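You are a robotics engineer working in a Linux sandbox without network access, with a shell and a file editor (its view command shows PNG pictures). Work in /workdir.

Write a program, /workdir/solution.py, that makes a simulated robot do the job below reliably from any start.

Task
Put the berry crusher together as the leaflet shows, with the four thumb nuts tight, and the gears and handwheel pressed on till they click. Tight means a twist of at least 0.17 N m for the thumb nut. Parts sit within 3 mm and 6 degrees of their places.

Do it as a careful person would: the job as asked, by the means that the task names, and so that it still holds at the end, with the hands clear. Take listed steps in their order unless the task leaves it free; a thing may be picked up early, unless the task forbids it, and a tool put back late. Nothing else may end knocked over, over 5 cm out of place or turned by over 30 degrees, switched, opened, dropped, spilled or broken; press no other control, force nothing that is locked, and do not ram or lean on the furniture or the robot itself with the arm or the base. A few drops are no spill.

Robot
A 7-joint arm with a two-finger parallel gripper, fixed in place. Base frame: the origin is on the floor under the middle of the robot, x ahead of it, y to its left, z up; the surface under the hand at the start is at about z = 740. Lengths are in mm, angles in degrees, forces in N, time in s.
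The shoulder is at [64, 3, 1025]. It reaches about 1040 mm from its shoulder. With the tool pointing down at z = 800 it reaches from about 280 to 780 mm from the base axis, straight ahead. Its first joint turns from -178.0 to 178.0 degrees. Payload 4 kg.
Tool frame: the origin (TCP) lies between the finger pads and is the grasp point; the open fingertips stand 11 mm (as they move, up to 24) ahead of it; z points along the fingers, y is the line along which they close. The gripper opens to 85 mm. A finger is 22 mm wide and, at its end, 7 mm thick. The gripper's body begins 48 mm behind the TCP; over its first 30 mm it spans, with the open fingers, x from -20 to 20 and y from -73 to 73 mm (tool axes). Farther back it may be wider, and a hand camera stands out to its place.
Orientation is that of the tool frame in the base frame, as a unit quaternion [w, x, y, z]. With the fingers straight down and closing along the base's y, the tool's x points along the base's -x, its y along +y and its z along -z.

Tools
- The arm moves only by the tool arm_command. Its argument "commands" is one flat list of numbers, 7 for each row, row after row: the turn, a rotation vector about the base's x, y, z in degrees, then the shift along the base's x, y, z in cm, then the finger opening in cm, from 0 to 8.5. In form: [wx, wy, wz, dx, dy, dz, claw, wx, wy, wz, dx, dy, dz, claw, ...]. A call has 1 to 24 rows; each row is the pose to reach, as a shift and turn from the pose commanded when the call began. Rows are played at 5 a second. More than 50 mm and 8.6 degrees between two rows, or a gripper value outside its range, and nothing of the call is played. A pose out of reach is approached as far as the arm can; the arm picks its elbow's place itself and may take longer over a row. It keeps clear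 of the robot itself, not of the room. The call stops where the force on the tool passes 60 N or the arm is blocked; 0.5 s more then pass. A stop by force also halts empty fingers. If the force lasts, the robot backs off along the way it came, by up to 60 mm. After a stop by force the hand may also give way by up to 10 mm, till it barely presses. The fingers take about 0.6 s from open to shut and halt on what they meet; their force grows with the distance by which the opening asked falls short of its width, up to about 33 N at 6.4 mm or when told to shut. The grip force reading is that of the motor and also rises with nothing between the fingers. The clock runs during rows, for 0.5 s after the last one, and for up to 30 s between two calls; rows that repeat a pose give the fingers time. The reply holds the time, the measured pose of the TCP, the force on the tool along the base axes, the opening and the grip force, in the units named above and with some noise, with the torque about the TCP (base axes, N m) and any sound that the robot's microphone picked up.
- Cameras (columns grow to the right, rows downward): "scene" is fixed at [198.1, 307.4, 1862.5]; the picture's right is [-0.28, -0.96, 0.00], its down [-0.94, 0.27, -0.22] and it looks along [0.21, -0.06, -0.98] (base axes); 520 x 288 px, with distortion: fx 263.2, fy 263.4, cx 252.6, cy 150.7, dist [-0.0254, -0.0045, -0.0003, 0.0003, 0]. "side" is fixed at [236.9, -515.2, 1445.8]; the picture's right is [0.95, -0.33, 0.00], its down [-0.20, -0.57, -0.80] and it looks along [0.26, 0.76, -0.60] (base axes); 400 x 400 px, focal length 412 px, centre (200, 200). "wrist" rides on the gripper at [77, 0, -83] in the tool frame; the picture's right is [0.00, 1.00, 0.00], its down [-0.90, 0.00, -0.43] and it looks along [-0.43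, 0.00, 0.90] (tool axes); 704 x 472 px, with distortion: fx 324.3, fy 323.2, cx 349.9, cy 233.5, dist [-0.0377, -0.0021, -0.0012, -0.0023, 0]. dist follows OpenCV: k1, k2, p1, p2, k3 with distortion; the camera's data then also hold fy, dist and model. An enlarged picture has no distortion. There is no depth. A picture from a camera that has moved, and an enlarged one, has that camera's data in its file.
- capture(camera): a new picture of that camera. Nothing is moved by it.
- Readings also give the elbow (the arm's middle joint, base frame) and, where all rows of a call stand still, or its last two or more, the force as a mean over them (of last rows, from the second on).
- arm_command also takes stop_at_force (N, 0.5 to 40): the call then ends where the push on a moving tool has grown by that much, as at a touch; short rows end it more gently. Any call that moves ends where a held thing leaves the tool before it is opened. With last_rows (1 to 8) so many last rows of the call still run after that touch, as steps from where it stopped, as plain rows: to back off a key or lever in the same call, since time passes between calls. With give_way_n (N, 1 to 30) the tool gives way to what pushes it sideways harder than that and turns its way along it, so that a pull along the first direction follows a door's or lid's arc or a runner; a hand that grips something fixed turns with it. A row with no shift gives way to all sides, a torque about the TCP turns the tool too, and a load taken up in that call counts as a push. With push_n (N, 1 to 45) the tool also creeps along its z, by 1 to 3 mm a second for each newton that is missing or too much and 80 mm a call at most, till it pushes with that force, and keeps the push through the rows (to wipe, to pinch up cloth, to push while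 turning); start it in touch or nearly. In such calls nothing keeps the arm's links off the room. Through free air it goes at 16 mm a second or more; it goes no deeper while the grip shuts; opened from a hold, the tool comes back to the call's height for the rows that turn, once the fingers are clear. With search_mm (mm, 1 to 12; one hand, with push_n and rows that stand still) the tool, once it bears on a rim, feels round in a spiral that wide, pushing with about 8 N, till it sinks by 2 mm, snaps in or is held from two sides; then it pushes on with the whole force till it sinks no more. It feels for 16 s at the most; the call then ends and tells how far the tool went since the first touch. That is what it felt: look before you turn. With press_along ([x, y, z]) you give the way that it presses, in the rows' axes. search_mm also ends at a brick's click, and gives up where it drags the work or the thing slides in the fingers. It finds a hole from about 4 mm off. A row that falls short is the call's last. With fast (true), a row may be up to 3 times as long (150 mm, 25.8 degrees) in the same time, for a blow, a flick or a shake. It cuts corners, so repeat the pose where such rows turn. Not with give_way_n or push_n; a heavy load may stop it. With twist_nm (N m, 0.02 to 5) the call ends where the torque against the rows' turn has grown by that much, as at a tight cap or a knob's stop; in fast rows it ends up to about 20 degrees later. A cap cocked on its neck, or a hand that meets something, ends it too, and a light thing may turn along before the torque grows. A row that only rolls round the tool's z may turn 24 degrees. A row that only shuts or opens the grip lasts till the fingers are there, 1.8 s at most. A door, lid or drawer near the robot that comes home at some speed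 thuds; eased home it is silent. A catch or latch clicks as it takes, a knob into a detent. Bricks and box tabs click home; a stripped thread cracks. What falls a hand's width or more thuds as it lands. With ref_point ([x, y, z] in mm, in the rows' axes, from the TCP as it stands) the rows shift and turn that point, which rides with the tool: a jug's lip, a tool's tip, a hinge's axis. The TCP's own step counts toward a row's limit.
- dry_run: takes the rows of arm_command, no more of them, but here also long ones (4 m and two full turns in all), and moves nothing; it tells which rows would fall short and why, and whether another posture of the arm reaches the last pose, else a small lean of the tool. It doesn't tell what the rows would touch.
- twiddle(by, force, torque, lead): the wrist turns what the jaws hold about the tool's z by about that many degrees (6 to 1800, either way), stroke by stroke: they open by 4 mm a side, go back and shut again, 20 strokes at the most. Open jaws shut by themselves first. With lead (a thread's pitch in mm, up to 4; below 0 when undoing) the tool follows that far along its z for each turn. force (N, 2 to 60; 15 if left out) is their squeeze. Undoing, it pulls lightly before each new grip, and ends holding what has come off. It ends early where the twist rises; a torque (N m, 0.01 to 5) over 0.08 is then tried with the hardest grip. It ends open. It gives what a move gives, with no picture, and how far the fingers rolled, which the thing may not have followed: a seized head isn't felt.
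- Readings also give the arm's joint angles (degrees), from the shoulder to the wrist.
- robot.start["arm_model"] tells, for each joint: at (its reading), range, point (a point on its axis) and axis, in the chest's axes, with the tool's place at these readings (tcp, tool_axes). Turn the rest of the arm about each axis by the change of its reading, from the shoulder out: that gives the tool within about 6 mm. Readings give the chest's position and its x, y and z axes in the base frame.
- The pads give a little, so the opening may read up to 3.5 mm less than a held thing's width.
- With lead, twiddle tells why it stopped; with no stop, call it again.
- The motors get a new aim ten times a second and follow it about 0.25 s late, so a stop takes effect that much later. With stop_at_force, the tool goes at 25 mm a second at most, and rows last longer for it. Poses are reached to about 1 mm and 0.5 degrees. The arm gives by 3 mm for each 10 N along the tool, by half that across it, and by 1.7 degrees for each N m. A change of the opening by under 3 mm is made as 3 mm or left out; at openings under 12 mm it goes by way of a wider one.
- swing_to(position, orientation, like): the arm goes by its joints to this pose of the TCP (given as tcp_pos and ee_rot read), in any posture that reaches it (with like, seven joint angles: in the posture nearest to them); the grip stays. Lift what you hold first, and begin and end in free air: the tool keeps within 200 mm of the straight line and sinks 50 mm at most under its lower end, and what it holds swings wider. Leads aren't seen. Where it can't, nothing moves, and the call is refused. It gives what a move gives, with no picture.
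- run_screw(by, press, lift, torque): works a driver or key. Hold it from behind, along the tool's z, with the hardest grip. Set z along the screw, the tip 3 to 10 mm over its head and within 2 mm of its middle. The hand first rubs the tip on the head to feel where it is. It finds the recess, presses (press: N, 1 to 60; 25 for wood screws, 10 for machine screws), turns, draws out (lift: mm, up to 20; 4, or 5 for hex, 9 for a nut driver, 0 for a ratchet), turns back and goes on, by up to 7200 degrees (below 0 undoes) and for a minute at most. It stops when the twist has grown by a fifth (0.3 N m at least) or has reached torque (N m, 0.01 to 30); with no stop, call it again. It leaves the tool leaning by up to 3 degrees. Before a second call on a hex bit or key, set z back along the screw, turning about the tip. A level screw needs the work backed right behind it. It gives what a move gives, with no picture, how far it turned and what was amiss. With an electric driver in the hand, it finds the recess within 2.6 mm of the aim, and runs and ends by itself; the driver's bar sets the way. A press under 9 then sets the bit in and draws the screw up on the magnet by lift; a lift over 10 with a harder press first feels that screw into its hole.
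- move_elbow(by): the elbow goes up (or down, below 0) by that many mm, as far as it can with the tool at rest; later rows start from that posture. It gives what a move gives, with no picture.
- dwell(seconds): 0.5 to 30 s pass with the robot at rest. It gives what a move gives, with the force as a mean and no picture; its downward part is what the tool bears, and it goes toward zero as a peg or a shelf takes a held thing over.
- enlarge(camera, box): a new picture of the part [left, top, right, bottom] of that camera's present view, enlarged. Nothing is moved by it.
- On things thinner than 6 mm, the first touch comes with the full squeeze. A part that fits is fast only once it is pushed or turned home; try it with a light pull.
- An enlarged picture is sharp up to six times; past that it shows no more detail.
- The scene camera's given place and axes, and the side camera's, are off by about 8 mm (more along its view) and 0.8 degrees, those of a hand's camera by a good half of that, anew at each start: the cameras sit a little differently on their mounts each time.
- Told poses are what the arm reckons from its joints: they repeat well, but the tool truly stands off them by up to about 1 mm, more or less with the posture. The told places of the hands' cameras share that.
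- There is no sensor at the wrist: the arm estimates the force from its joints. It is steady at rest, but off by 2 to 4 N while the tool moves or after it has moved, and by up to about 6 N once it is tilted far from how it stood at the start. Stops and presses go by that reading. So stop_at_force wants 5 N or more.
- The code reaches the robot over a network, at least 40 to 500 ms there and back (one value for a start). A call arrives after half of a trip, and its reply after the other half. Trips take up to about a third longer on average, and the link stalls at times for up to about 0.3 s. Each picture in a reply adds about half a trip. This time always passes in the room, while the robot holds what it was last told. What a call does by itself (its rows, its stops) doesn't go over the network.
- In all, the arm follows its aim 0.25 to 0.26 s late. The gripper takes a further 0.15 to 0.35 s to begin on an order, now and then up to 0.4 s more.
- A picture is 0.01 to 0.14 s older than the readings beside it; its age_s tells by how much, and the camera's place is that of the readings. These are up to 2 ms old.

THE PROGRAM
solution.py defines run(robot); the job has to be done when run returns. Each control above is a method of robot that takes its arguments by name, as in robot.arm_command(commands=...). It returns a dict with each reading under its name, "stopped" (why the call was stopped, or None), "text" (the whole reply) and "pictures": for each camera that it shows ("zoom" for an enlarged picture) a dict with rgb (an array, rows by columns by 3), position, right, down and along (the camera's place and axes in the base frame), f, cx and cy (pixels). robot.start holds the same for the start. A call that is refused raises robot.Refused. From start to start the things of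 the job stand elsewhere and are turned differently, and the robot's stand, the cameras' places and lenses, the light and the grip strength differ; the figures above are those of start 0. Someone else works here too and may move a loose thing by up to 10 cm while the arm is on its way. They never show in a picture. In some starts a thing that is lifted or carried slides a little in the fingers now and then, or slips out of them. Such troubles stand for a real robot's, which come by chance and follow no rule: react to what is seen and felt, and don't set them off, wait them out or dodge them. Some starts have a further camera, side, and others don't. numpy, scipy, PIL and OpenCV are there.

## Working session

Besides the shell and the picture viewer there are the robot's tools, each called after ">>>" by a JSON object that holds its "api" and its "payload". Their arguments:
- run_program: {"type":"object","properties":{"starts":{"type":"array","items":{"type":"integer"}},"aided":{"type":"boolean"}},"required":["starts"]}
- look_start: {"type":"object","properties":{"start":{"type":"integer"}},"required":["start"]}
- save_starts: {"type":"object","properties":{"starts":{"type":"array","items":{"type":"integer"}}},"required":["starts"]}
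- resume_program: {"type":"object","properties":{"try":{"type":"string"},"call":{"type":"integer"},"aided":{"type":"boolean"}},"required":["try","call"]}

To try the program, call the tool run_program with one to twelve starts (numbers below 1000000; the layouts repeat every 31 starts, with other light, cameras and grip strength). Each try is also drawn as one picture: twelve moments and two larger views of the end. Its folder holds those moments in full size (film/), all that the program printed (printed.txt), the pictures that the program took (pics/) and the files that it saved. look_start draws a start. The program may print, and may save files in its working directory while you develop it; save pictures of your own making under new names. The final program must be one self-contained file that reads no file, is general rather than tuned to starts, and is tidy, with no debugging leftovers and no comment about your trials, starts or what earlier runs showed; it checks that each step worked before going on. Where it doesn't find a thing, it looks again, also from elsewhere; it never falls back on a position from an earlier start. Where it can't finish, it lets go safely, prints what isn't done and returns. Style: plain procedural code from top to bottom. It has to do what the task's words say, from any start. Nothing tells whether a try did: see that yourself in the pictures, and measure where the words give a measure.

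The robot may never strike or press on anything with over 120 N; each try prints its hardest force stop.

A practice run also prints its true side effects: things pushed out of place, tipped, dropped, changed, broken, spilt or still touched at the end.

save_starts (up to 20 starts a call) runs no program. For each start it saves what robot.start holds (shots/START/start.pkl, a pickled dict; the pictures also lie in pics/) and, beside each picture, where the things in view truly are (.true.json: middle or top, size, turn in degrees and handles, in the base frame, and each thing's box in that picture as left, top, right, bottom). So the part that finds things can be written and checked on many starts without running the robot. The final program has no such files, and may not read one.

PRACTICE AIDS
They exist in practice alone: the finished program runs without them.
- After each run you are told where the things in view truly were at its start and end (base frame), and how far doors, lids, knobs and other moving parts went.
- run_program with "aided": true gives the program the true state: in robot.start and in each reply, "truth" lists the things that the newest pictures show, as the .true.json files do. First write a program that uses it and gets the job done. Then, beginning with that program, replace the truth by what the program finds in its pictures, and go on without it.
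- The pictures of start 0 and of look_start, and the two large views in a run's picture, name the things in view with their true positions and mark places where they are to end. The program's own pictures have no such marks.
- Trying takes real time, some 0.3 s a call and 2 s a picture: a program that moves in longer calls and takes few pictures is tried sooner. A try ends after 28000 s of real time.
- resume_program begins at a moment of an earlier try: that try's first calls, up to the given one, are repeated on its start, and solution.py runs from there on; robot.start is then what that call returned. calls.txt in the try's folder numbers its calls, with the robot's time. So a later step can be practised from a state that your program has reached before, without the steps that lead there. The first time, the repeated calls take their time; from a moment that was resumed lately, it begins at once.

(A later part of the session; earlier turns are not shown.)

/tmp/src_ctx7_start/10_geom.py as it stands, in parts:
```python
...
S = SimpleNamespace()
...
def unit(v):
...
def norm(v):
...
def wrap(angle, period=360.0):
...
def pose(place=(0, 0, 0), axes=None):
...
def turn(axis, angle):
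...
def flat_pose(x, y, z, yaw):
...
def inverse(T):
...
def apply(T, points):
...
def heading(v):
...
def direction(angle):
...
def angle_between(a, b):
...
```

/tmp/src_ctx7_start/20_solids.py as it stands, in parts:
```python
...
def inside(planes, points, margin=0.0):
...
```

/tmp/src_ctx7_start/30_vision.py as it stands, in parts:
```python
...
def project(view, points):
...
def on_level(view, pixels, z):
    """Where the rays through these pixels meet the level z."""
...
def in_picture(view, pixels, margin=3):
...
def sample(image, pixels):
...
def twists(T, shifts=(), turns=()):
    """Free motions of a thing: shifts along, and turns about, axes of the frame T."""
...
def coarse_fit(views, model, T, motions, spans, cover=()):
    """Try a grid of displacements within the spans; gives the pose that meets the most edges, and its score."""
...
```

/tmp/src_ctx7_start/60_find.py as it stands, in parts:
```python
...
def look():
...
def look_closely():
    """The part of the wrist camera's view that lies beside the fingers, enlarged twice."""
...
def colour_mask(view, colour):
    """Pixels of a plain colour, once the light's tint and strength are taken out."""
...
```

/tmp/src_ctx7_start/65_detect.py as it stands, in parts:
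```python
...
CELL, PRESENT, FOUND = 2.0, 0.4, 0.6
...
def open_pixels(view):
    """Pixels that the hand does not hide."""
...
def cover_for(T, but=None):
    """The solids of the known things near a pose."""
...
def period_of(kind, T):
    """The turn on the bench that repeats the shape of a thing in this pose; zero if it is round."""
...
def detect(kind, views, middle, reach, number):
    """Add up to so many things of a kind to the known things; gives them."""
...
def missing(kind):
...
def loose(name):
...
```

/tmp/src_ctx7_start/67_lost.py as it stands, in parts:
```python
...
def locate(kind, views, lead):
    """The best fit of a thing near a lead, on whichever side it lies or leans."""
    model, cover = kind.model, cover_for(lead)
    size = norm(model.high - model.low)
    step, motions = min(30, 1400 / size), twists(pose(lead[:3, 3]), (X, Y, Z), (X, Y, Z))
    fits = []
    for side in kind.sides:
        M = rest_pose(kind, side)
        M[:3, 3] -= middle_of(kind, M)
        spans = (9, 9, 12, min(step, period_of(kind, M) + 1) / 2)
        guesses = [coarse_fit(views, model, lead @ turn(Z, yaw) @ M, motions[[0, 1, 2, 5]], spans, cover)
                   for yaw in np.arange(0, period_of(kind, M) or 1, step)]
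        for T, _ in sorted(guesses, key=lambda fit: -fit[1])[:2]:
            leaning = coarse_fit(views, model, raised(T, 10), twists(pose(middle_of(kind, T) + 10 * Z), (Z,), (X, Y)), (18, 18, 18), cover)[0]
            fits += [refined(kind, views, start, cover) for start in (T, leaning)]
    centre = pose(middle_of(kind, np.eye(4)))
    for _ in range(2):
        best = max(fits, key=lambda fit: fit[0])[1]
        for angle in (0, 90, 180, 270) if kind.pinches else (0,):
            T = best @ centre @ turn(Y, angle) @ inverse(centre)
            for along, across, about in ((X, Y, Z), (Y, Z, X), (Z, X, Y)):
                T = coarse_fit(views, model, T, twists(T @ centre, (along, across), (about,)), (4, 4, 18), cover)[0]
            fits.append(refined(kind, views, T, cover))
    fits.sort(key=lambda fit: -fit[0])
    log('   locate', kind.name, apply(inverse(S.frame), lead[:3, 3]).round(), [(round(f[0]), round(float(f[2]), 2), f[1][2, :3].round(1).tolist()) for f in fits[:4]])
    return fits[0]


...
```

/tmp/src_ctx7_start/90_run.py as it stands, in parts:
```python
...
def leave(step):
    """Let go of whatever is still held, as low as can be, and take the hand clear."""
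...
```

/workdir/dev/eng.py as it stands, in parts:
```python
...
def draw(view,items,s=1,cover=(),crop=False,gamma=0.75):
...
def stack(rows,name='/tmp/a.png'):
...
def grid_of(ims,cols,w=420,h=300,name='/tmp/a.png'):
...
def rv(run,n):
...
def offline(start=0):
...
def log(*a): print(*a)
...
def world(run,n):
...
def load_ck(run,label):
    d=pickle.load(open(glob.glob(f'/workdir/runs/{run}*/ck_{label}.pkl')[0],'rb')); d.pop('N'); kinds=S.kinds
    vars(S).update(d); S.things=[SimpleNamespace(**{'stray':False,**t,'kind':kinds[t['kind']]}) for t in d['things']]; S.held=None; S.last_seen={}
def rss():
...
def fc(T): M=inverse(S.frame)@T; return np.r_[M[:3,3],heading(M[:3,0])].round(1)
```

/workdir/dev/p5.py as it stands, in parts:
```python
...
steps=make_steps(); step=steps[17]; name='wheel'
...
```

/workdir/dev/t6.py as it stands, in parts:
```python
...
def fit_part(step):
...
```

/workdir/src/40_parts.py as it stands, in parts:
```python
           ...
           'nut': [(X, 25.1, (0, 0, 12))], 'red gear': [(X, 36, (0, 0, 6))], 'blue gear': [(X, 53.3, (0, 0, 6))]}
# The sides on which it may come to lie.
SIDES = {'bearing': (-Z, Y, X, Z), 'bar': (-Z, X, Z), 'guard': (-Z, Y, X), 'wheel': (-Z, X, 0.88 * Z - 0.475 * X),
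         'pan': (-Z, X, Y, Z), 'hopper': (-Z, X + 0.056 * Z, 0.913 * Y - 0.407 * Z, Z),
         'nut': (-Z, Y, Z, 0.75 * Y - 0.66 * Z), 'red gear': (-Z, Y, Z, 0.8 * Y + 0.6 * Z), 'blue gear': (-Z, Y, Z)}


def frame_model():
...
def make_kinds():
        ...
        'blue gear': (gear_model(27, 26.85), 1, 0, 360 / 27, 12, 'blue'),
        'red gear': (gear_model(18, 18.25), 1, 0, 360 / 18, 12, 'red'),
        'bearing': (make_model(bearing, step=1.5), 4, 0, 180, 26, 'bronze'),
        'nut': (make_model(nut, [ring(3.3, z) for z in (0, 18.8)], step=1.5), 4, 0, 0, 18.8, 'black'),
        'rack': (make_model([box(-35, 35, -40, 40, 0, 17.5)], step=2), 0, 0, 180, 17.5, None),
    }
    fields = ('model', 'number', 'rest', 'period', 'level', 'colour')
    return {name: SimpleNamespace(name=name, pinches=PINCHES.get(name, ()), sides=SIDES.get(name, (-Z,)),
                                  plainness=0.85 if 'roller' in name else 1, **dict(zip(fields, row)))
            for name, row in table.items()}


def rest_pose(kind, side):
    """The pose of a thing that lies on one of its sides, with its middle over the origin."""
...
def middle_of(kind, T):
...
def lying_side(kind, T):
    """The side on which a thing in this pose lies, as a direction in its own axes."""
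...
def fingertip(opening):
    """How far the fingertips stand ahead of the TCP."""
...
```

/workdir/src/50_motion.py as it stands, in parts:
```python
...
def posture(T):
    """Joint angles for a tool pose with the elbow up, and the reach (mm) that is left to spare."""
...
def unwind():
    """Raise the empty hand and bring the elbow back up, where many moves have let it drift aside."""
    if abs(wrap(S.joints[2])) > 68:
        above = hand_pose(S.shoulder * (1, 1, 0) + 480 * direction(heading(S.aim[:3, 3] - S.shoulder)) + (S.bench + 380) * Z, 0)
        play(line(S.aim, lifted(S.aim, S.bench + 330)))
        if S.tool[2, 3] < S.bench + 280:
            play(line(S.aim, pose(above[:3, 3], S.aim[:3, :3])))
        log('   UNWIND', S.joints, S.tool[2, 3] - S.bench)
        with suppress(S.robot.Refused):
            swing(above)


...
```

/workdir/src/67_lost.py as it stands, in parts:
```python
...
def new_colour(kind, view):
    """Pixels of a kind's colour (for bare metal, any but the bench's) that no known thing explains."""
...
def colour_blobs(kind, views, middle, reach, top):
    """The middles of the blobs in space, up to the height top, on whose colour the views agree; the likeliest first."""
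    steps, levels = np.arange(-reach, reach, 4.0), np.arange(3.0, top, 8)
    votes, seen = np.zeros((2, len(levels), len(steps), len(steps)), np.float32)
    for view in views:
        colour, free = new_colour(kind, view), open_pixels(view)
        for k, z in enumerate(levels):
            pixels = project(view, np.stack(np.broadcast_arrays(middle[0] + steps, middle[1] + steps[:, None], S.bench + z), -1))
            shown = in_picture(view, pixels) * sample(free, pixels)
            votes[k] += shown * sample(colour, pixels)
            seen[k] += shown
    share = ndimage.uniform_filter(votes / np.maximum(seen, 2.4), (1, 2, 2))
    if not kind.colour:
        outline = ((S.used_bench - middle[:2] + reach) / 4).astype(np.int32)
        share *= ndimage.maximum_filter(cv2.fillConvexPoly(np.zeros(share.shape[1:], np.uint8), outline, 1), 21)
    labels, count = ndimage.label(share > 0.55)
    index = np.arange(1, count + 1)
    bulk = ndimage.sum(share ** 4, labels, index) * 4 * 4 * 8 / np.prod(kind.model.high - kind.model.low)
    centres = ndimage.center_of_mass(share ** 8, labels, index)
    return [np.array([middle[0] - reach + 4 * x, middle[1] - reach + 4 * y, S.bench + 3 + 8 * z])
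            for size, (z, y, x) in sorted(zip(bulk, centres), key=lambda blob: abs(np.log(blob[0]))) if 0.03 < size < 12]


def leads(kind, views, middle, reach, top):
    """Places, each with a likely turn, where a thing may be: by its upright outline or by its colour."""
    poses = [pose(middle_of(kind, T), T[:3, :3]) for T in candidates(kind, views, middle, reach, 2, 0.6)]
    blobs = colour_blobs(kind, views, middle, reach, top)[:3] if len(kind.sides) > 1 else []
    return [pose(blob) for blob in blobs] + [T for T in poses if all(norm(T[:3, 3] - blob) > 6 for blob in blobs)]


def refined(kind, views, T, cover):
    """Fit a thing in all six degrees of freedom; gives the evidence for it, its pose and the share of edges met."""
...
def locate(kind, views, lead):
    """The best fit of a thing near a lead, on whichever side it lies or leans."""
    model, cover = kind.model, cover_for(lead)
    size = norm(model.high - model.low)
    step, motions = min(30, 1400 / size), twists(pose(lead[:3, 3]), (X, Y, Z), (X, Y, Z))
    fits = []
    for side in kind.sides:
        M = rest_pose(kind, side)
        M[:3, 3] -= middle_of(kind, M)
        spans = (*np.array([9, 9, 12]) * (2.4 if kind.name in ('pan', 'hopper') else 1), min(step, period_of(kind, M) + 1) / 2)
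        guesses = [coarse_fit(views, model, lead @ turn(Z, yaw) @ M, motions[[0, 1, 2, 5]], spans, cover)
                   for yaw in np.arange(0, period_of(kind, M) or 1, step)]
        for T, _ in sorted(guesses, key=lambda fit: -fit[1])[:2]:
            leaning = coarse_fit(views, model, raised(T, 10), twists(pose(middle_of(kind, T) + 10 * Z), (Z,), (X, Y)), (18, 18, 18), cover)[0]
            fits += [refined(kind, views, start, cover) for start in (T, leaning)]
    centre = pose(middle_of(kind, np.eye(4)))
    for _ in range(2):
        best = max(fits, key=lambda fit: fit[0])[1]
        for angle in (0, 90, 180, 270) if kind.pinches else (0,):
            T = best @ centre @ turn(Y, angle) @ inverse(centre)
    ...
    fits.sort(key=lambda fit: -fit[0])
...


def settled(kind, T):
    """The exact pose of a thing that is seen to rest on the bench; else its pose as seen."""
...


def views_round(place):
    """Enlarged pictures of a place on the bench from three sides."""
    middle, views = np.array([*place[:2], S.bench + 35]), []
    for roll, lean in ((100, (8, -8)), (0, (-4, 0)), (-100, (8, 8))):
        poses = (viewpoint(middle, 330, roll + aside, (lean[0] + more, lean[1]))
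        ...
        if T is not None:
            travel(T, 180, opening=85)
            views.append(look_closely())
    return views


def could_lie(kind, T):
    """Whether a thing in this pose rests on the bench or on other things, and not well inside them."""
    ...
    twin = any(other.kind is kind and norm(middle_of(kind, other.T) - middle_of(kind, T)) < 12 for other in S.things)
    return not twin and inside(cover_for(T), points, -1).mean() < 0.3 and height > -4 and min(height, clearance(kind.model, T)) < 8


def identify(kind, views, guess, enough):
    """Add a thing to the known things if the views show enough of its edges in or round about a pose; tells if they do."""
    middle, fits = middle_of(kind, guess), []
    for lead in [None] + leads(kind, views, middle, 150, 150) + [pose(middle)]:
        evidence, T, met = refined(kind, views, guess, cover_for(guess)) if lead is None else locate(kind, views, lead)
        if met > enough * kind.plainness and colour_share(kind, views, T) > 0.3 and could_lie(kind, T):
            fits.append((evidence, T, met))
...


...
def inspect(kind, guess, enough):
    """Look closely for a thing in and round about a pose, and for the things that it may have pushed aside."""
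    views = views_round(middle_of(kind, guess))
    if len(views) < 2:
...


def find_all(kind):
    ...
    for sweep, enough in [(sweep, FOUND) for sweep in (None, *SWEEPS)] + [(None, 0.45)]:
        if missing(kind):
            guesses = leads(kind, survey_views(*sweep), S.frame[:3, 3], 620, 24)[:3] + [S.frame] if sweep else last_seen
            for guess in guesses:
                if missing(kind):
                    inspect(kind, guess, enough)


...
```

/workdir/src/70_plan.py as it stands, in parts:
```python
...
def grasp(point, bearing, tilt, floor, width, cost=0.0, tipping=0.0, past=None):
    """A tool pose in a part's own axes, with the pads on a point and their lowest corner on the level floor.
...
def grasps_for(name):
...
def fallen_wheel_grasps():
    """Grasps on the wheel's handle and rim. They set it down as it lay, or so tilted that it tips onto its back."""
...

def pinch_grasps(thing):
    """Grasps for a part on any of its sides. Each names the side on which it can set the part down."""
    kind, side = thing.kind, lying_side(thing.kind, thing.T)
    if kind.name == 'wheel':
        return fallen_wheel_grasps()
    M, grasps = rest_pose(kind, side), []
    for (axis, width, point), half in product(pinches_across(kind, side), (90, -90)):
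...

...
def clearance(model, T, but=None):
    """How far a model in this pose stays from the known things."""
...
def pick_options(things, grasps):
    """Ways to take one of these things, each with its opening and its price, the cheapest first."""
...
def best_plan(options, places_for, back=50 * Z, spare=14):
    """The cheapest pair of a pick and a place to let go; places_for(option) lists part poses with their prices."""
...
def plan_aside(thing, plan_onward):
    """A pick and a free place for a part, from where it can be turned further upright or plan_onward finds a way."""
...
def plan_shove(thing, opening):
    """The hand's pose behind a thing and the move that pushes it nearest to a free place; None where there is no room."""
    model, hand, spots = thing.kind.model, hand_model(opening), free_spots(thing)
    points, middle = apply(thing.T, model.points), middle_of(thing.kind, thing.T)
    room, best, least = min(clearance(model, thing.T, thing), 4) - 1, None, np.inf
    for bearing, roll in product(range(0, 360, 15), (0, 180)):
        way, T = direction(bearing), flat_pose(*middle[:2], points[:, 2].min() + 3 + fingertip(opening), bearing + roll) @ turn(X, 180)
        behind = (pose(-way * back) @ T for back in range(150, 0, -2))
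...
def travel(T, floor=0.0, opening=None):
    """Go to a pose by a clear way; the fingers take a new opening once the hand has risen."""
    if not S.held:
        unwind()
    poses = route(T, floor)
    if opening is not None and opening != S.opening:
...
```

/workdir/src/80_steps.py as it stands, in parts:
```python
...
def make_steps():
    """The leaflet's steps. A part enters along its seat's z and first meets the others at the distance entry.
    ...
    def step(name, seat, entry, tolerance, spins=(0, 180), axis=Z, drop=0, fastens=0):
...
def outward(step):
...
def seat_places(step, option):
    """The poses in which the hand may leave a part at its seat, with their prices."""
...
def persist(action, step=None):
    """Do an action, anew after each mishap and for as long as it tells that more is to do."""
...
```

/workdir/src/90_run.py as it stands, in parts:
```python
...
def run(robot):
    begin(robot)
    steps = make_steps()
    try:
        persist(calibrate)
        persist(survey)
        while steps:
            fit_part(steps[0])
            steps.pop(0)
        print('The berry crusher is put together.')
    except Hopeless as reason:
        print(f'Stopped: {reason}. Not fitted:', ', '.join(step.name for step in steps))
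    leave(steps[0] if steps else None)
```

```bash
cd /workdir; cp -r src /tmp/src_ctx8_start; python3 - <<'EOF'
import re
p='src/67_lost.py'; s=open(p).read()
s=s.replace('''def settled(kind, T):''','''def straight_edges(views, middle):
    """The normals of the planes through the cameras and the straight edges round a place, with the edges' lengths."""
    normals = []
    for view in views:
        segments = cv2.createLineSegmentDetector().detect(view.rgb[:, :, 1].copy())[0]
        rays = unit(on_level(view, segments, S.bench) - view.T[:3, 3]).reshape(-1, 2, 3)
        near = np.linalg.norm(np.cross(rays.mean(1), middle - view.T[:3, 3]), axis=1) < 150
        normals += list(np.cross(*rays[near].transpose(1, 0, 2)))
    return unit(normals), np.linalg.norm(normals, axis=1)


def square_axes(views, middle):
    """Sets of three axes along which many straight edges run: the frame's, then those of other things."""
    normals, lengths = straight_edges(views, middle)
    found = [S.frame[:3, :3]]
    for _ in range(3):
        lengths = lengths * np.where(abs(normals @ found[-1]).min(1) < 0.015, 0.2, 1)
        longest = normals[np.argsort(-lengths)[:20]]
        a, b, c = (longest[i.ravel()] for i in np.indices((len(longest),) * 3))
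        first = unit(np.cross(a, b))
        second = unit(np.cross(first, c))
        axes = np.stack([first, second, np.cross(first, second)], -1)
        axes = axes[np.linalg.det(axes) > 0.9]
        found.append(max(axes, key=lambda R: lengths @ np.exp(-(abs(normals @ R).min(1) / 0.015) ** 2)))
    return found


def locate_box(kind, views, middle):
    """The best fit of a large thing with straight edges round about a place, however it leans."""
    model, cover = kind.model, cover_for(pose(middle))
    to_middle, motions = pose(-middle_of(kind, np.eye(4))), twists(np.eye(4), (X, Y, Z))
    quarters = [R for R in Rotation.create_group('O').as_matrix().round() if R[:, 0].sum() > 0]
    guesses = [coarse_fit(views, model, pose((*middle[:2], S.bench + level), axes @ R) @ to_middle, motions, (70, 70, 45))
               for axes in square_axes(views, middle) for R in quarters for level in (65, 145)]
    fits = []
    for T, _ in sorted(guesses, key=lambda fit: -fit[1])[:10]:
        T = coarse_fit(views, model, T, motions, (14, 14, 14), cover)[0]
        fits.append(refined(kind, views, refined(kind, views, T, cover)[1], cover))
    fits.sort(key=lambda fit: -fit[0])
    log('   box', kind.name, [(round(f[0]), round(float(f[2]), 2), apply(inverse(S.frame), middle_of(kind, f[1])).round().tolist(), f[1][2, :3].round(1).tolist()) for f in fits[:3]])
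    return fits[0]


def settled(kind, T):''')
open(p,'w').write(s)
EOF
cat > dev/l4.py <<'EOF'
exec(open('dev/eng.py').read())
offline(0); ims=[]
cases=[('64',24,'pan',(2,0)),('67',24,'pan',(-21,1)),('71',31,'pan',(16,17)),('68',387,'hopper',(0,0)),('69',377,'hopper',(0,0)),('71',273,'hopper',(-14,13))]
for st,n,name,xy in cases:
    run=f'023_start{st}'; load_ck(run,'s0'); world(run,n); S.held=None; kind=S.kinds[name]
    mid=apply(S.frame,(*xy,110))
    for mode in sys.argv[1].split(','):
        if mode=='zoom': views=[rv(run,k) for k in range(n,n+3)]
        else:
            views=[rv(run,k) for k in range(n+3,n+13)]; views=sorted(views,key=lambda v:norm(project(v,mid)-(352,170)))[:3]
        t=time.time(); e,T,met=locate_box(kind,views,mid); print(st,mode,round(time.time()-t,1),'s',could_lie(kind,T),rss())
        ims+=[draw(v,[(kind.model,T)],crop=True) for v in views]
grid_of(ims,6,250,200)
EOF
python3 dev/l4.py zoom,wide
```

```text
   box pan [(122, 0.89, [-3.0, 18.0, 119.0], [-0.0, -0.0, 1.0]), (121, 0.89, [-3.0, 18.0, 119.0], [-0.0, -0.0, 1.0]), (72, 0.88, [-3.0, 18.0, 117.0], [-0.0, 0.0, -1.0])]
64 zoom 11.3 s True 181
   box pan [(90, 0.82, [-3.0, 18.0, 118.0], [0.0, 0.0, 1.0]), (77, 0.78, [-3.0, 18.0, 118.0], [0.0, 0.0, 1.0]), (49, 0.8, [-1.0, 18.0, 116.0], [-0.0, -0.0, -1.0])]
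64 wide 10.2 s True 214
   box pan [(111, 0.88, [-1.0, 62.0, 75.0], [-0.1, -0.7, 0.7]), (110, 0.87, [-1.0, 62.0, 75.0], [-0.1, -0.7, 0.7]), (54, 0.81, [-1.0, 62.0, 75.0], [-0.1, 0.7, -0.7])]
67 zoom 10.1 s True 214
   box pan [(1, 0.42, [12.0, -84.0, 40.0], [-1.0, -0.0, 0.1]), (1, 0.4, [-3.0, -84.0, 26.0], [-0.0, 1.0, -0.1]), (0, 0.39, [-7.0, -82.0, 42.0], [0.1, -1.0, 0.1])]
67 wide 8.9 s False 214
   box pan [(97, 0.84, [-0.0, 21.0, 31.0], [0.0, -0.0, 1.0]), (97, 0.84, [-0.0, 21.0, 31.0], [0.0, -0.0, 1.0]), (90, 0.83, [-0.0, 21.0, 31.0], [-0.0, 0.0, 1.0])]
71 zoom 10.3 s True 214
   box pan [(73, 0.81, [3.0, 20.0, 24.0], [0.0, 0.0, 1.0]), (73, 0.82, [-0.0, 19.0, 29.0], [0.0, -0.0, 1.0]), (44, 0.85, [-1.0, 19.0, 29.0], [0.0, 0.1, -1.0])]
71 wide 8.8 s True 216
   box hopper [(63, 0.79, [-0.0, 1.0, 157.0], [-0.0, 0.0, 1.0]), (57, 0.78, [0.0, 1.0, 157.0], [0.0, 0.0, 1.0]), (8, 0.51, [-0.0, 8.0, 149.0], [-0.0, 0.1, 1.0])]
68 zoom 14.4 s True 216
   box hopper [(56, 0.7, [-1.0, 2.0, 156.0], [-0.0, 0.0, 1.0]), (56, 0.7, [-1.0, 2.0, 156.0], [-0.0, 0.0, 1.0]), (3, 0.44, [14.0, 0.0, 128.0], [0.0, 0.0, 1.0])]
68 wide 15.6 s True 223
   box hopper [(76, 0.88, [-21.0, 12.0, 161.0], [-0.1, 0.0, 1.0]), (69, 0.85, [-21.0, 12.0, 161.0], [0.1, -0.0, 1.0]), (12, 0.54, [-24.0, 3.0, 141.0], [-0.0, -0.1, 1.0])]
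69 zoom 14.9 s True 223
   box hopper [(75, 0.74, [-21.0, 14.0, 158.0], [-0.1, 0.0, 1.0]), (12, 0.51, [-16.0, 22.0, 158.0], [-0.0, -0.1, 1.0]), (4, 0.44, [-5.0, -21.0, 115.0], [0.0, -0.0, -1.0])]
69 wide 15.4 s True 233
   box hopper [(55, 0.76, [-42.0, 5.0, 169.0], [0.1, -0.7, 0.7]), (54, 0.76, [-42.0, 5.0, 169.0], [0.1, -0.7, 0.7]), (4, 0.58, [1.0, -2.0, -3.0], [-0.0, 0.0, 1.0])]
71 zoom 15.8 s True 233
   box hopper [(115, 0.8, [-41.0, 5.0, 169.0], [0.1, -0.7, 0.7]), (13, 0.5, [-46.0, -1.0, 167.0], [-0.7, -0.1, 0.7]), (0, 0.36, [-35.0, -1.0, 134.0], [0.1, -0.5, 0.8])]
71 wide 15.8 s True 234
```

```bash
cd /workdir; python3 - <<'EOF'
def sub(p,a,b):
    s=open(p).read(); assert s.count(a)==1,(p,a,s.count(a)); open(p,'w').write(s.replace(a,b))
p='src/67_lost.py'
sub(p,'''    votes, seen = np.zeros((2, len(levels), len(steps), len(steps)), np.float32)
    for view in views:
        colour, free = new_colour(kind, view), open_pixels(view)
        for k, z in enumerate(levels):
            pixels = project(view, np.stack(np.broadcast_arrays(middle[0] + steps, middle[1] + steps[:, None], S.bench + z), -1))
            shown = in_picture(view, pixels) * sample(free, pixels)
            votes[k] += shown * sample(colour, pixels)
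            seen[k] += shown
    share = ndimage.uniform_filter(votes / np.maximum(seen, 2.4), (1, 2, 2))
    if not kind.colour:
        outline = ((S.used_bench - middle[:2] + reach) / 4).astype(np.int32)
        share *= ndimage.maximum_filter(cv2.fillConvexPoly(np.zeros(share.shape[1:], np.uint8), outline, 1), 21)
    labels, count = ndimage.label(share > 0.55)
''','''    votes, seen = np.zeros((2, len(levels) + 1, len(steps), len(steps)), np.float32)
    for view in views:
        masks, free = [colour_mask(view, 'beige')] + [new_colour(kind, view)] * len(levels), open_pixels(view)
        for k, z in enumerate((0, *levels)):
            pixels = project(view, np.stack(np.broadcast_arrays(middle[0] + steps, middle[1] + steps[:, None], S.bench + z), -1))
            shown = in_picture(view, pixels) * sample(free, pixels)
            votes[k] += shown * sample(masks[k], pixels)
            seen[k] += shown
    share = ndimage.uniform_filter(votes / np.maximum(seen, 2.4), (1, 2, 2))
    outline = ((S.used_bench - middle[:2] + reach) / 4).astype(np.int32)
    on_bench = ndimage.maximum_filter(cv2.fillConvexPoly(np.zeros(share.shape[1:], np.uint8), outline, 1), 21) > 0
    if kind.colour:
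        on_bench |= ndimage.uniform_filter(share[0], 41) > 0.4
    share = share[1:] * on_bench
    labels, count = ndimage.label(share > 0.55)
''')
sub(p,'''    blobs = colour_blobs(kind, views, middle, reach, top)[:3] if len(kind.sides) > 1 else []
''','''    blobs = colour_blobs(kind, views, middle, reach, top)[:3]
''')
sub(p,'''        spans = (*np.array([9, 9, 12]) * (2.4 if kind.name in ('pan', 'hopper') else 1), min(step, period_of(kind, M) + 1) / 2)
''','''        spans = (9, 9, 12, min(step, period_of(kind, M) + 1) / 2)
''')
sub(p,'''def locate_box(kind, views, middle):
    """The best fit of a large thing with straight edges round about a place, however it leans."""
    model, cover = kind.model, cover_for(pose(middle))
''','''def locate_box(kind, views, lead):
    """The best fit of the pan or the hopper round about a lead, however it leans."""
    model, middle, cover = kind.model, lead[:3, 3], cover_for(lead)
''')
sub(p,'''def views_round(place):
    """Enlarged pictures of a place on the bench from three sides."""
    middle, views = np.array([*place[:2], S.bench + 35]), []
''','''def views_round(kind, place):
    """Pictures of a place on the bench from three sides, enlarged for a small thing."""
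    rise = 65 if kind.name in BOXES else 0
    middle, views = np.array([*place[:2], S.bench + 35 + rise]), []
''')
sub(p,'''            travel(T, 180, opening=85)
            views.append(look_closely())
''','''            travel(T, 220 + rise, opening=85)
            views.append(look() if rise else look_closely())
''')
sub(p,'''    return not twin and inside(cover_for(T), points, -1).mean() < 0.3 and height > -4 and min(height, clearance(kind.model, T)) < 8
''','''    apart = inside(cover_for(T), points, -1).mean() < (0.06 if kind.name in BOXES else 0.3)
    return apart and not twin and height > -4 and min(height, clearance(kind.model, T)) < 8
''')
sub(p,'''def identify(kind, views, guess, enough):
    """Add a thing to the known things if the views show enough of its edges in or round about a pose; tells if they do."""
    middle, fits = middle_of(kind, guess), []
    for lead in [None] + leads(kind, views, middle, 150, 150) + [pose(middle)]:
        evidence, T, met = refined(kind, views, guess, cover_for(guess)) if lead is None else locate(kind, views, lead)
        if met''','''def trial_fits(kind, views, guess):
    """Fits of a thing in the pose of a guess, on a free seat near it, and round about."""
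    middle = middle_of(kind, guess)
    seats = [S.frame @ step.seat for step in S.steps if step.name == kind.name]
    for T in [guess] + [seat for seat in seats if norm(seat[:2, 3] - middle[:2]) < 80]:
        yield refined(kind, views, T, cover_for(T))
    if kind.name in BOXES:
        yield from (locate_box(kind, views, lead) for lead in [pose(middle)] + leads(kind, views, middle, 260, 150)[:3])
    else:
        yield from (locate(kind, views, lead) for lead in leads(kind, views, middle, 150, 150) + [pose(middle)])


def identify(kind, views, guess, enough):
    """Add a thing to the known things if the views show enough of its edges in or round about a pose; tells if they do."""
    fits = []
    for evidence, T, met in trial_fits(kind, views, guess):
        if met''')
sub(p,"views = views_round(middle_of(kind, guess))","views = views_round(kind, middle_of(kind, guess))")
sub(p,'''                if missing(kind):
                    inspect(kind, guess, enough)
''','''                if missing(kind):
                    with suppress(Trouble):
                        inspect(kind, guess, enough)
''')
p='src/40_parts.py'
sub(p,'''# The sides on which it may come to lie.
SIDES = {'bearing': (-Z, Y, X, Z), 'bar': (-Z, X, Z), 'guard': (-Z, Y, X), 'wheel': (-Z, X, 0.88 * Z - 0.475 * X),
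         'pan': (-Z, X, Y, Z), 'hopper': (-Z, X + 0.056 * Z, 0.913 * Y - 0.407 * Z, Z),
         'nut': (-Z, Y, Z, 0.75 * Y - 0.66 * Z), 'red gear': (-Z, Y, Z, 0.8 * Y + 0.6 * Z), 'blue gear': (-Z, Y, Z)}
''','''# The sides on which it may come to lie.
SIDES = {'bearing': (-Z, Y, X, Z), 'bar': (-Z, X, Z), 'guard': (-Z, Y, X), 'wheel': (-Z, X, 0.88 * Z - 0.475 * X),
         'pan': (-Z, X), 'hopper': (-Z, X + 0.056 * Z),
         'nut': (-Z, Y, Z, 0.75 * Y - 0.66 * Z), 'red gear': (-Z, Y, Z, 0.8 * Y + 0.6 * Z), 'blue gear': (-Z, Y, Z)}
BOXES = ('pan', 'hopper')
''')
sub(p,"plainness=0.85 if 'roller' in name else 1,","plainness=0.85 if 'roller' in name or name == 'wheel' else 1,")
p='src/90_run.py'
sub(p,'''    steps = make_steps()
    try:
        persist(calibrate)
        persist(survey)
        while steps:
            fit_part(steps[0])
            steps.pop(0)
        print('The berry crusher is put together.')
    except Hopeless as reason:
        print(f'Stopped: {reason}. Not fitted:', ', '.join(step.name for step in steps))
    leave(steps[0] if steps else None)''','''    S.steps = make_steps()
    try:
        persist(calibrate)
        persist(survey)
        while S.steps:
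            fit_part(S.steps[0])
            S.steps.pop(0)
        print('The berry crusher is put together.')
    except Hopeless as reason:
        print(f'Stopped: {reason}. Not fitted:', ', '.join(step.name for step in S.steps))
    leave(S.steps[0] if S.steps else None)''')
p='src/50_motion.py'
sub(p,'''    """Raise the empty hand and bring the elbow back up, where many moves have let it drift aside."""
    if abs(wrap(S.joints[2])) > 68:
''','''    """Raise the hand and swing back to the usual posture, where the elbow has drifted aside or the wrist has turned over.

    A load is swung only where the wrist need not be turned over to hold it so.
    """
    drifted, turned_over = abs(wrap(S.joints[2])) > 68, S.joints[5] < 10
    if turned_over and posture(S.tool)[0][5] > 25 if S.held else drifted or turned_over:
''')
p='src/70_plan.py'
sub(p,'''    if not S.held:
        unwind()
    poses = route''','''    unwind()
    poses = route''')
sub(p,'''def pinch_grasps(thing):
    """Grasps for a part on any of its sides. Each names the side on which it can set the part down."""
    kind, side = thing.kind, lying_side(thing.kind, thing.T)
    if kind.name == 'wheel':
        return fallen_wheel_grasps()
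''','''def fallen_hopper_grasps():
    """Grasps on the hopper's tabs and throat. They set it down on a narrow side."""
    grasps = []
    for spin, flip in product((0, 180), repeat=2):
        on_side, on_rim = turn(Y, 90) @ turn(Z, spin), turn(X, 180) @ turn(Z, spin)
        holds = [(on_side, -Z, grasp((1.5, 0, 70), 90 + flip, tilt, 59, 3)) for tilt in (0, -15, 15, -30, 30)]
        holds += [(on_rim, -np.sign(tilt) * direction(flip), grasp((0, 35.4, -6), flip, tilt, -19, 3)) for tilt in (-45, 45, -55, 55)]
        for M, down, g in holds:
            g.G = g.pick = inverse(M) @ g.G
            g.side = SIDES['hopper'][1] * (np.sign(down @ M[:3, 0]), 1, 1)
            grasps.append(g)
    return grasps


def pinch_grasps(thing):
    """Grasps for a part on any of its sides. Each names the side on which it can set the part down."""
    kind, side = thing.kind, lying_side(thing.kind, thing.T)
    if kind.name == 'wheel':
        return fallen_wheel_grasps()
    if kind.name == 'hopper':
        return fallen_hopper_grasps()
''')
sub(p,'''    room, best, least = min(clearance(model, thing.T, thing), 4) - 1, None, np.inf
''','''    points = np.vstack([points - down * Z for down in range(0, 100, 15)])
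    room, best, least = min(clearance(model, thing.T, thing), 4) - 1, None, np.inf
''')
sub(p,'''    points, middle = apply(thing.T, model.points), middle_of(thing.kind, thing.T)
''','''    points, middle = apply(thing.T, model.points), middle_of(thing.kind, thing.T)
    level = points[:, 2].min() + 3 + fingertip(opening)
''')
sub(p,"flat_pose(*middle[:2], points[:, 2].min() + 3 + fingertip(opening), bearing + roll)","flat_pose(*middle[:2], level, bearing + roll)")
EOF
cat dev/p5.py; grep -n "S.steps\|make_steps" dev/*.py src/*.py
```

```text
# offline: plan the way from fallen wheel poses to the seat
exec(open('dev/eng.py').read())
offline(0); run=sys.argv[1]; rng=np.random.default_rng(int(sys.argv[2]))
steps=make_steps(); step=steps[17]; name='wheel'
for trial in range(int(sys.argv[3])):
    side=SIDES['wheel'][2 if trial%4 else 1]
    load_ck(run,'s17'); S.shunned=[]; thing=loose(name)[0]; kind=thing.kind
    for _ in range(200):
        p=apply(S.frame,(rng.uniform(100,330),rng.uniform(-200,150),0)); T=flat_pose(*p,rng.uniform(0,360))@rest_pose(kind,side)
        if 330<norm(p[:2]-S.shoulder[:2])<750 and clearance(kind.model,T,thing)>2: break
    thing.T=T; grasps=grasps_for(name); t=time.time(); out=[]; c0=clearance(kind.model,T,thing)
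    def plan_onward(things): return best_plan(pick_options(things, grasps), lambda option: seat_places(step, option), outward(step) * (step.entry + 32),5)
    for n in range(5):
        plan=plan_onward([thing])
        if plan: out.append(f'direct tilt {plan[0].tilt} lean {angle_between((thing.T@plan[0].pick)[:3,2],-Z):.0f}'); break
        a=plan_aside(thing,plan_onward)
        if not a:
            sh=plan_shove(thing,30)
            if not sh: out.append('NONE'); break
            out.append(f'shove {S.frame[:3,:3].T@sh[1]}'); thing.T=pose(sh[1])@thing.T; continue
        o,place=a; out.append(f'[w{o.width} c{o.cost:.1f} side{o.side.round(1)} lean {angle_between((thing.T@o.pick)[:3,2],-Z):.0f}>{angle_between((place@o.G)[:3,2],-Z):.0f} {fc(place)[:2]}]')
        thing.T=place if o.side[2]>-.5 else place @ inverse(rest_pose(kind, o.side)) @ rest_pose(kind, -Z)
    print(side,fc(T)[:2],'r',round(norm(p[:2]-S.shoulder[:2])),'dir',round(wrap(heading(T[:3,2])-heading(p-S.shoulder))),'clr',round(c0),round(time.time()-t),'s',*out,flush=True)
dev/g1.py:4:steps=make_steps(); step=steps[7]; grasps=grasps_for('guard')
dev/p3.py:4:steps=make_steps(); first={'bearing':1,'guard':7,'bar':9,'nut':11,'blue gear':15,'red gear':16}
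dev/p4.py:3:offline(0); steps=make_steps()
dev/p5.py:4:steps=make_steps(); step=steps[17]; name='wheel'
dev/t3.py:1:_fit_part, _survey, _make_steps, _leave = fit_part, survey, make_steps, leave
dev/t3.py:10:    def make_steps(): return _make_steps()[sum(t.seated for t in S.things)-1:]
dev/t3b.py:2:    steps=make_steps()
dev/t5.py:33:    rng = np.random.default_rng(int(abs(S.frame[0, 3]) * 3) + 1); steps = make_steps()
src/67_lost.py:167:    seats = [S.frame @ step.seat for step in S.steps if step.name == kind.name]
src/80_steps.py:6:def make_steps():
src/90_run.py:18:    S.steps = make_steps()
src/90_run.py:22:        while S.steps:
src/90_run.py:23:            fit_part(S.steps[0])
src/90_run.py:24:            S.steps.pop(0)
src/90_run.py:27:        print(f'Stopped: {reason}. Not fitted:', ', '.join(step.name for step in S.steps))
src/90_run.py:28:    leave(S.steps[0] if S.steps else None)
```

```bash
cd /workdir; sed -i "s/S.held=None; S.last_seen={}$/S.held=None; S.last_seen={}; S.steps=make_steps()[sum(t.seated for t in S.things)-1:]/" dev/eng.py; grep -n "S.steps" dev/eng.py; cat > dev/p6.py <<'EOF'
# offline: plan the way from fallen hopper / pan poses to the seat
exec(open('dev/eng.py').read())
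offline(0); run=sys.argv[1]; rng=np.random.default_rng(int(sys.argv[2])); name=sys.argv[4]
step=make_steps()[18 if name=='hopper' else 0]
sides={'hopper':(X+0.056*Z,-X+0.056*Z,0.913*Y-0.407*Z,Z),'pan':(X,Y)}[name]
for trial in range(int(sys.argv[3])):
    side=sides[trial%len(sides)]
    load_ck(run,'s17' if name=='hopper' else 's0'); S.shunned=[]; thing=loose(name)[0]; kind=thing.kind
    for _ in range(400):
        p=apply(S.frame,(rng.uniform(-330,50),rng.uniform(-150,220),0)); T=flat_pose(*p,rng.uniform(0,360))@rest_pose(kind,side)
        if 330<norm(p[:2]-S.shoulder[:2])<750 and clearance(kind.model,T,thing)>2: break
    thing.T=T; grasps=grasps_for(name); t=time.time(); out=[]; c0=clearance(kind.model,T,thing)
    def plan_onward(things): return best_plan(pick_options(things, grasps), lambda option: seat_places(step, option), outward(step) * (step.entry + 32),5)
    for n in range(5):
        plan=plan_onward([thing])
        if plan: out.append(f'direct tilt {plan[0].tilt} lean {angle_between((thing.T@plan[0].pick)[:3,2],-Z):.0f}'); break
        a=plan_aside(thing,plan_onward)
        if not a:
            sh=plan_shove(thing,30)
            if not sh: out.append('NONE'); break
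            out.append(f'shove {S.frame[:3,:3].T@sh[1]}'); thing.T=pose(sh[1])@thing.T; continue
        o,place=a; out.append(f'[w{o.width} c{o.cost:.1f} side{o.side.round(1)} lean {angle_between((thing.T@o.pick)[:3,2],-Z):.0f}>{angle_between((place@o.G)[:3,2],-Z):.0f} {fc(place)[:2]}]')
        thing.T=place
    print(side,fc(T)[:2],'r',round(norm(p[:2]-S.shoulder[:2])),'dir',round(wrap(heading(T[:3,2])-heading(p-S.shoulder))),'clr',round(c0),round(time.time()-t),'s',*out,flush=True)
EOF
(timeout 560 python3 dev/p6.py 023_start64 1 16 hopper > /tmp/h.txt 2>&1 &) ; timeout 560 python3 dev/p6.py 023_start66 1 10 pan; cat /tmp/h.txt
```

```text
78:    vars(S).update(d); S.things=[SimpleNamespace(**{'stray':False,**t,'kind':kinds[t['kind']]}) for t in d['things']]; S.held=None; S.last_seen={}; S.steps=make_steps()[sum(t.seated for t in S.things)-1:]
[1. 0. 0.] [-132.9  180.6] r 730 dir 6 clr 30 12 s shove [-43.48  11.6    0.  ] shove [-28.99   7.73   0.  ] shove [-28.99   7.73   0.  ] shove [21.19 21.24  0.  ] shove [-26.    14.97   0.  ]
[0. 1. 0.] [-195.5  160.9] r 674 dir 148 clr 30 4 s [w3 c1.4 side[-0. -0. -1.] lean 55>35 [-210.   90.]] direct tilt 0 lean 0
[1. 0. 0.] [-281.4  173.1] r 697 dir -171 clr 3 4 s [w3 c1.8 side[-0. -0. -1.] lean 45>45 [-210.   90.]] direct tilt 0 lean 0
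[0. 1. 0.] [-14.9 191.7] r 713 dir -135 clr 30 5 s [w3 c1.8 side[-0. -0. -1.] lean 45>45 [-210.   90.]] direct tilt 0 lean 0
[1. 0. 0.] [-38.7 147.4] r 691 dir 62 clr 4 2 s [w3 c6.2 side[-0. -0. -1.] lean 35>55 [-370.  -90.]] direct tilt 0 lean 0
[0. 1. 0.] [-257.2   67.3] r 627 dir -36 clr 9 12 s shove [ 7.73 28.99  0.  ] shove [-21.19 -21.24   0.  ] shove [ 7.73 28.99  0.  ] shove [-28.97  -7.8    0.  ] shove [-0.03 30.    0.  ]
[1. 0. 0.] [-20.5 198.4] r 714 dir -158 clr 30 5 s [w3 c4.5 side[-0. -0. -1.] lean 45>45 [-210.   90.]] direct tilt 0 lean 0
[0. 1. 0.] [-218.5  145.4] r 672 dir 112 clr 30 3 s [w3 c1.4 side[-0. -0. -1.] lean 55>35 [-210.   90.]] direct tilt 0 lean 0
[1. 0. 0.] [-307.4  -46.8] r 516 dir 84 clr 10 4 s [w3 c1.4 side[-0. -0. -1.] lean 55>35 [-370.  -90.]] direct tilt 0 lean 0
[0. 1. 0.] [-181.    60.4] r 584 dir 108 clr 15 4 s [w3 c1.4 side[-0. -0. -1.] lean 55>35 [-210.   90.]] direct tilt 0 lean 0
[1.   0.   0.06] [-130.3  158.2] r 728 dir 6 clr 30 7 s [w3 c2.2 side[1.  0.  0.1] lean 32>32 [-207.7   38.7]] direct tilt -55 lean 38
[-1.    0.    0.06] [-342.3   91.4] r 683 dir -48 clr 30 2 s [w3 c0.6 side[-1.   0.   0.1] lean 15>15 [-341.3  112.3]] direct tilt 45 lean 48
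[ 0.    0.91 -0.41] [-184.5  183.3] r 672 dir 148 clr 30 0 s direct tilt -8 lean 58
[0. 0. 1.] [-223.4   29.5] r 564 dir -152 clr 17 4 s [w3 c1.8 side[1.  0.  0.1] lean 45>42 [-207.7   61.3]] direct tilt -35 lean 58
[1.   0.   0.06] [-261.  -115.2] r 446 dir -68 clr 11 1 s direct tilt 55 lean 38
[-1.    0.    0.06] [-352.7   23.4] r 602 dir -78 clr 30 0 s direct tilt 55 lean 38
[ 0.    0.91 -0.41] [-312.8   41.5] r 639 dir -24 clr 30 0 s direct tilt -55 lean 12
[0. 0. 1.] [-273.8  153.3] r 695 dir 99 clr 30 3 s [w3 c1.8 side[-1.   0.   0.1] lean 45>42 [-292.3   38.7]] direct tilt 55 lean 38
[1.   0.   0.06] [ 33.2 199.4] r 712 dir 135 clr 9 1 s direct tilt 35 lean 58
[-1.    0.    0.06] [-208.6   67.9] r 625 dir 54 clr 30 0 s direct tilt -55 lean 38
[ 0.    0.91 -0.41] [-308.1   54.7] r 655 dir -1 clr 30 10 s shove [30. -0.  0.] shove [-38.97 -22.5    0.  ] shove [ 72.44 -19.42   0.  ] direct tilt -55 lean 11
[0. 0. 1.] [-15.8 177.6] r 713 dir 112 clr 6 3 s [w3 c1.8 side[-1.   0.   0.1] lean 45>42 [-292.3   38.7]] direct tilt 55 lean 38
[1.   0.   0.06] [-214.    96.9] r 670 dir 22 clr 30 8 s [w3 c0.0 side[1.  0.  0.1] lean 3>3 [-238.7   92.3]] direct tilt -35 lean 58
[-1.    0.    0.06] [-308.4    4.5] r 534 dir -126 clr 21 1 s direct tilt -35 lean 58
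[ 0.    0.91 -0.41] [-291.3  130.5] r 632 dir 167 clr 30 0 s direct tilt 35 lean 31
[0. 0. 1.] [-200.1   51.2] r 582 dir -71 clr 7 5 s [w3 c1.8 side[1.  0.  0.1] lean 45>42 [-292.3   38.7]] direct tilt 55 lean 38
```

```bash
cd /workdir; cat > dev/l5.py <<'EOF'
exec(open('dev/eng.py').read())
offline(0); ims=[]
cases=[('63',75,'blue roller',(0,21,149)),('70',82,'red roller',(0,-21,147)),('66',209,'wheel',(154,-21,83)),('62',186,'wheel',(148,-21,137)),('69',210,'wheel',(151,-23,109)),('68',387,'hopper',(0,0,170)),('62',382,'hopper',(-14,-15,195)),('62',359,'hopper',(0,0,158)),('64',483,'hopper',(-69,8,185)),('67',24,'pan',(-21,1,161))]
for st,n,name,xyz in cases[int(sys.argv[1])::2]:
    run=f'023_start{st}'; load_ck(run,'s0'); world(run,n); S.held=None; kind=S.kinds[name]; S.steps=make_steps()
    G=pose(apply(S.frame,xyz),S.frame[:3,:3]); views=[rv(run,k) for k in range(n,n+3)]
    t=time.time(); print('==',st,name); ok=identify(kind,views,G,FOUND); print(ok,round(time.time()-t),'s')
    if not ok:
        views=[rv(run,k) for k in range(n+3,n+13)]
        print('sweep',[fc(T)[:3].round().tolist() for T in leads(kind,views,S.frame[:3,3],620,24)],rss())
EOF
(python3 dev/l5.py 1 > /tmp/h.txt 2>&1 &) ; python3 dev/l5.py 0 | cut -c1-200; sleep 20; cut -c1-200 /tmp/h.txt
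```

```text
== 63 blue roller
FOUND blue roller [11.62 22.26 89.25] [-0.  0.  1.] 0.651193702761036
True 1 s
== 66 wheel
   locate wheel [157. -24.  70.] [(-1, 0.32, [-1.0, -0.0, 0.0]), (-2, 0.32, [-1.0, -0.0, 0.0]), (-2, 0.31, [-1.0, -0.0, 0.0]), (-2, 0.31, [-1.0, -0.0, 0.0])]
   locate wheel [161. -30.  26.] [(74, 0.57, [-1.0, -0.2, 0.0]), (56, 0.54, [-1.0, -0.2, 0.0]), (3, 0.4, [-1.0, -0.2, -0.1]), (1, 0.37, [-1.0, -0.0, 0.0])]
   locate wheel [140.  17.  26.] [(-23, 0.23, [-1.0, 0.0, 0.0]), (-25, 0.22, [-1.0, -0.3, 0.1]), (-26, 0.21, [-0.0, -0.0, 1.0]), (-26, 0.21, [-1.0, 0.2, -0.0])]
   locate wheel [154. -21. 110.] [(-6, 0.29, [-1.0, 0.1, 0.0]), (-7, 0.28, [-1.0, -0.0, -0.0]), (-11, 0.26, [-1.0, 0.1, -0.1]), (-11, 0.26, [-1.0, 0.1, -0.1])]
FOUND wheel [177.34 -19.63  45.36] [-0.98 -0.19  0.01] 0.571705174614608
True 78 s
== 69 wheel
   locate wheel [ 96. 106.  26.] [(-1, 0.32, [0.3, -0.0, -0.9]), (-1, 0.32, [0.3, -0.1, -1.0]), (-1, 0.31, [0.3, -0.0, -0.9]), (-1, 0.31, [0.5, -0.0, -0.9])]
   locate wheel [ 76. 104.  26.] [(0, 0.35, [0.5, 0.1, -0.9]), (0, 0.35, [0.5, -0.0, -0.8]), (0, 0.35, [0.5, -0.0, -0.8]), (0, 0.34, [0.5, 0.1, -0.9])]
   locate wheel [151. -23. 136.] [(-1, 0.32, [-0.9, -0.3, -0.2]), (-2, 0.31, [-0.9, -0.2, -0.2]), (-2, 0.31, [-1.0, -0.2, -0.2]), (-4, 0.29, [-1.0, -0.0, -0.0])]
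False 48 s
sweep [[131.0, -236.0, 11.0], [125.0, -221.0, 26.0], [387.0, -305.0, 26.0]] 259
== 62 hopper
   box hopper [(24, 0.81, [2.0, -2.0, 42.0], [-0.0, -1.0, 0.1]), (11, 0.61, [16.0, 7.0, 46.0], [0.0, 1.0, 0.1]), (10, 0.76, [4.0, 2.0, 32.0], [-0.0, -1.0, -0.0])]
   box hopper [(3, 0.47, [5.0, 110.0, 118.0], [-0.0, 0.0, -1.0]), (0, 0.39, [-3.0, 125.0, 117.0], [0.7, -0.0, 0.7]), (0, 0.37, [5.0, 92.0, 107.0], [0.0, -0.7, -0.7])]
   box hopper [(2, 0.43, [7.0, 76.0, 118.0], [-0.0, 0.0, 1.0]), (1, 0.42, [4.0, 93.0, 90.0], [-0.0, 0.0, 1.0]), (-1, 0.29, [9.0, 123.0, 116.0], [-1.0, 0.0, 0.0])]
   box hopper [(1, 0.41, [4.0, 93.0, 90.0], [-0.0, 0.0, 1.0]), (1, 0.4, [4.0, 94.0, 90.0], [-0.0, 0.0, 1.0]), (0, 0.32, [-1.0, 78.0, 87.0], [0.0, -1.0, 0.0])]
False 53 s
sweep [[-3.0, -288.0, 11.0], [24.0, 251.0, 10.0], [346.0, -72.0, 11.0], [-563.0, -225.0, 44.0], [55.0, 257.0, 44.0]] 277
== 64 hopper
   box hopper [(15, 0.89, [13.0, 6.0, 35.0], [0.0, 1.0, -0.1]), (13, 0.94, [4.0, 6.0, 35.0], [-0.0, -1.0, -0.1]), (12, 0.91, [6.0, 5.0, 34.0], [-0.0, 1.0, -0.1])]
   box hopper [(0, 0.35, [-128.0, 57.0, 158.0], [-0.0, -0.1, 1.0]), (-1, 0.28, [-121.0, 71.0, 157.0], [-0.1, 0.1, 1.0]), (-1, 0.28, [-120.0, 69.0, 154.0], [-0.0, 0.0, 1.0])]
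   box hopper [(0, 0.33, [13.0, 101.0, 142.0], [1.0, 0.0, 0.0]), (0, 0.33, [-6.0, 85.0, 96.0], [-0.0, 0.0, 1.0]), (0, 0.31, [-9.0, 80.0, 91.0], [0.1, 0.1, 1.0])]
   box hopper [(-2, 0.26, [-124.0, 1.0, 116.0], [-1.0, 0.1, 0.1]), (-3, 0.26, [-104.0, -3.0, 34.0], [-1.0, 0.1, -0.0]), (-3, 0.23, [-136.0, 5.0, 85.0], [-0.1, 1.0, -0.1])]
False 49 s
sweep [[-24.0, -289.0, 11.0], [-217.0, 133.0, 11.0], [-567.0, -207.0, 44.0], [501.0, -197.0, 44.0]] 279
== 70 red roller
FOUND red roller [ 21.1  -20.81  89.09] [0. 0. 1.] 0.6684361036017924
True 1 s
== 62 wheel
   locate wheel [317. -50.  33.] [(0, 0.36, [0.4, -0.0, -0.9]), (0, 0.35, [0.5, -0.1, -0.9]), (0, 0.34, [0.3, 0.1, -0.9]), (-1, 0.32, [0.5, -0.1, -0.9])]
   locate wheel [291. -67.  26.] [(-3, 0.28, [0.1, -0.1, 1.0]), (-3, 0.28, [0.0, -0.1, 1.0]), (-4, 0.28, [-0.0, -0.0, 1.0]), (-14, 0.24, [0.5, 0.0, -0.9])]
   locate wheel [148. -21. 164.] [(-7, 0.27, [-1.0, -0.1, -0.0]), (-12, 0.24, [-1.0, -0.0, 0.0]), (-12, 0.25, [-0.9, 0.1, -0.3]), (-12, 0.25, [-0.9, 0.1, -0.3])]
False 40 s
sweep [[350.0, -68.0, 11.0], [76.0, 295.0, 10.0], [352.0, -74.0, 26.0], [-374.0, -287.0, 26.0]] 261
== 68 hopper
FOUND hopper [ -0.36   1.32 157.31] [-0.    0.01  1.  ] 0.7845755996305062
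True 1 s
== 62 hopper
   box hopper [(14, 0.62, [1.0, 2.0, 67.0], [0.0, -0.0, -1.0]), (8, 0.6, [3.0, -3.0, 24.0], [-0.0, 0.3, 0.9]), (6, 0.61, [4.0, 10.0, 3.0], [0.0, 0.3, 1.0])]
   box hopper [(1, 0.39, [2.0, 74.0, 92.0], [0.0, -0.7, -0.7]), (0, 0.39, [10.0, 77.0, 107.0], [-0.0, 0.0, 1.0]), (0, 0.4, [5.0, 116.0, 119.0], [-0.0, -0.0, -1.0])]
   box hopper [(2, 0.47, [-103.0, 20.0, 189.0], [1.0, -0.0, 0.0]), (2, 0.45, [-98.0, 16.0, 188.0], [0.0, 1.0, -0.0]), (1, 0.45, [-100.0, 3.0, 185.0], [-0.0, 1.0, -0.0])]
False 37 s
sweep [[-3.0, -288.0, 11.0], [-147.0, 146.0, 11.0], [346.0, -72.0, 11.0], [-563.0, -225.0, 44.0], [-563.0, -191.0, 44.0]] 276
== 67 pan
   box pan [(111, 0.88, [-1.0, 62.0, 75.0], [-0.1, -0.7, 0.7]), (110, 0.87, [-1.0, 62.0, 75.0], [-0.1, -0.7, 0.7]), (54, 0.81, [-1.0, 62.0, 75.0], [-0.1, 0.7, -0.7])]
FOUND pan [-0.55 61.76 75.18] [-0.09 -0.7   0.7 ] 0.8750853739388936
True 11 s
```

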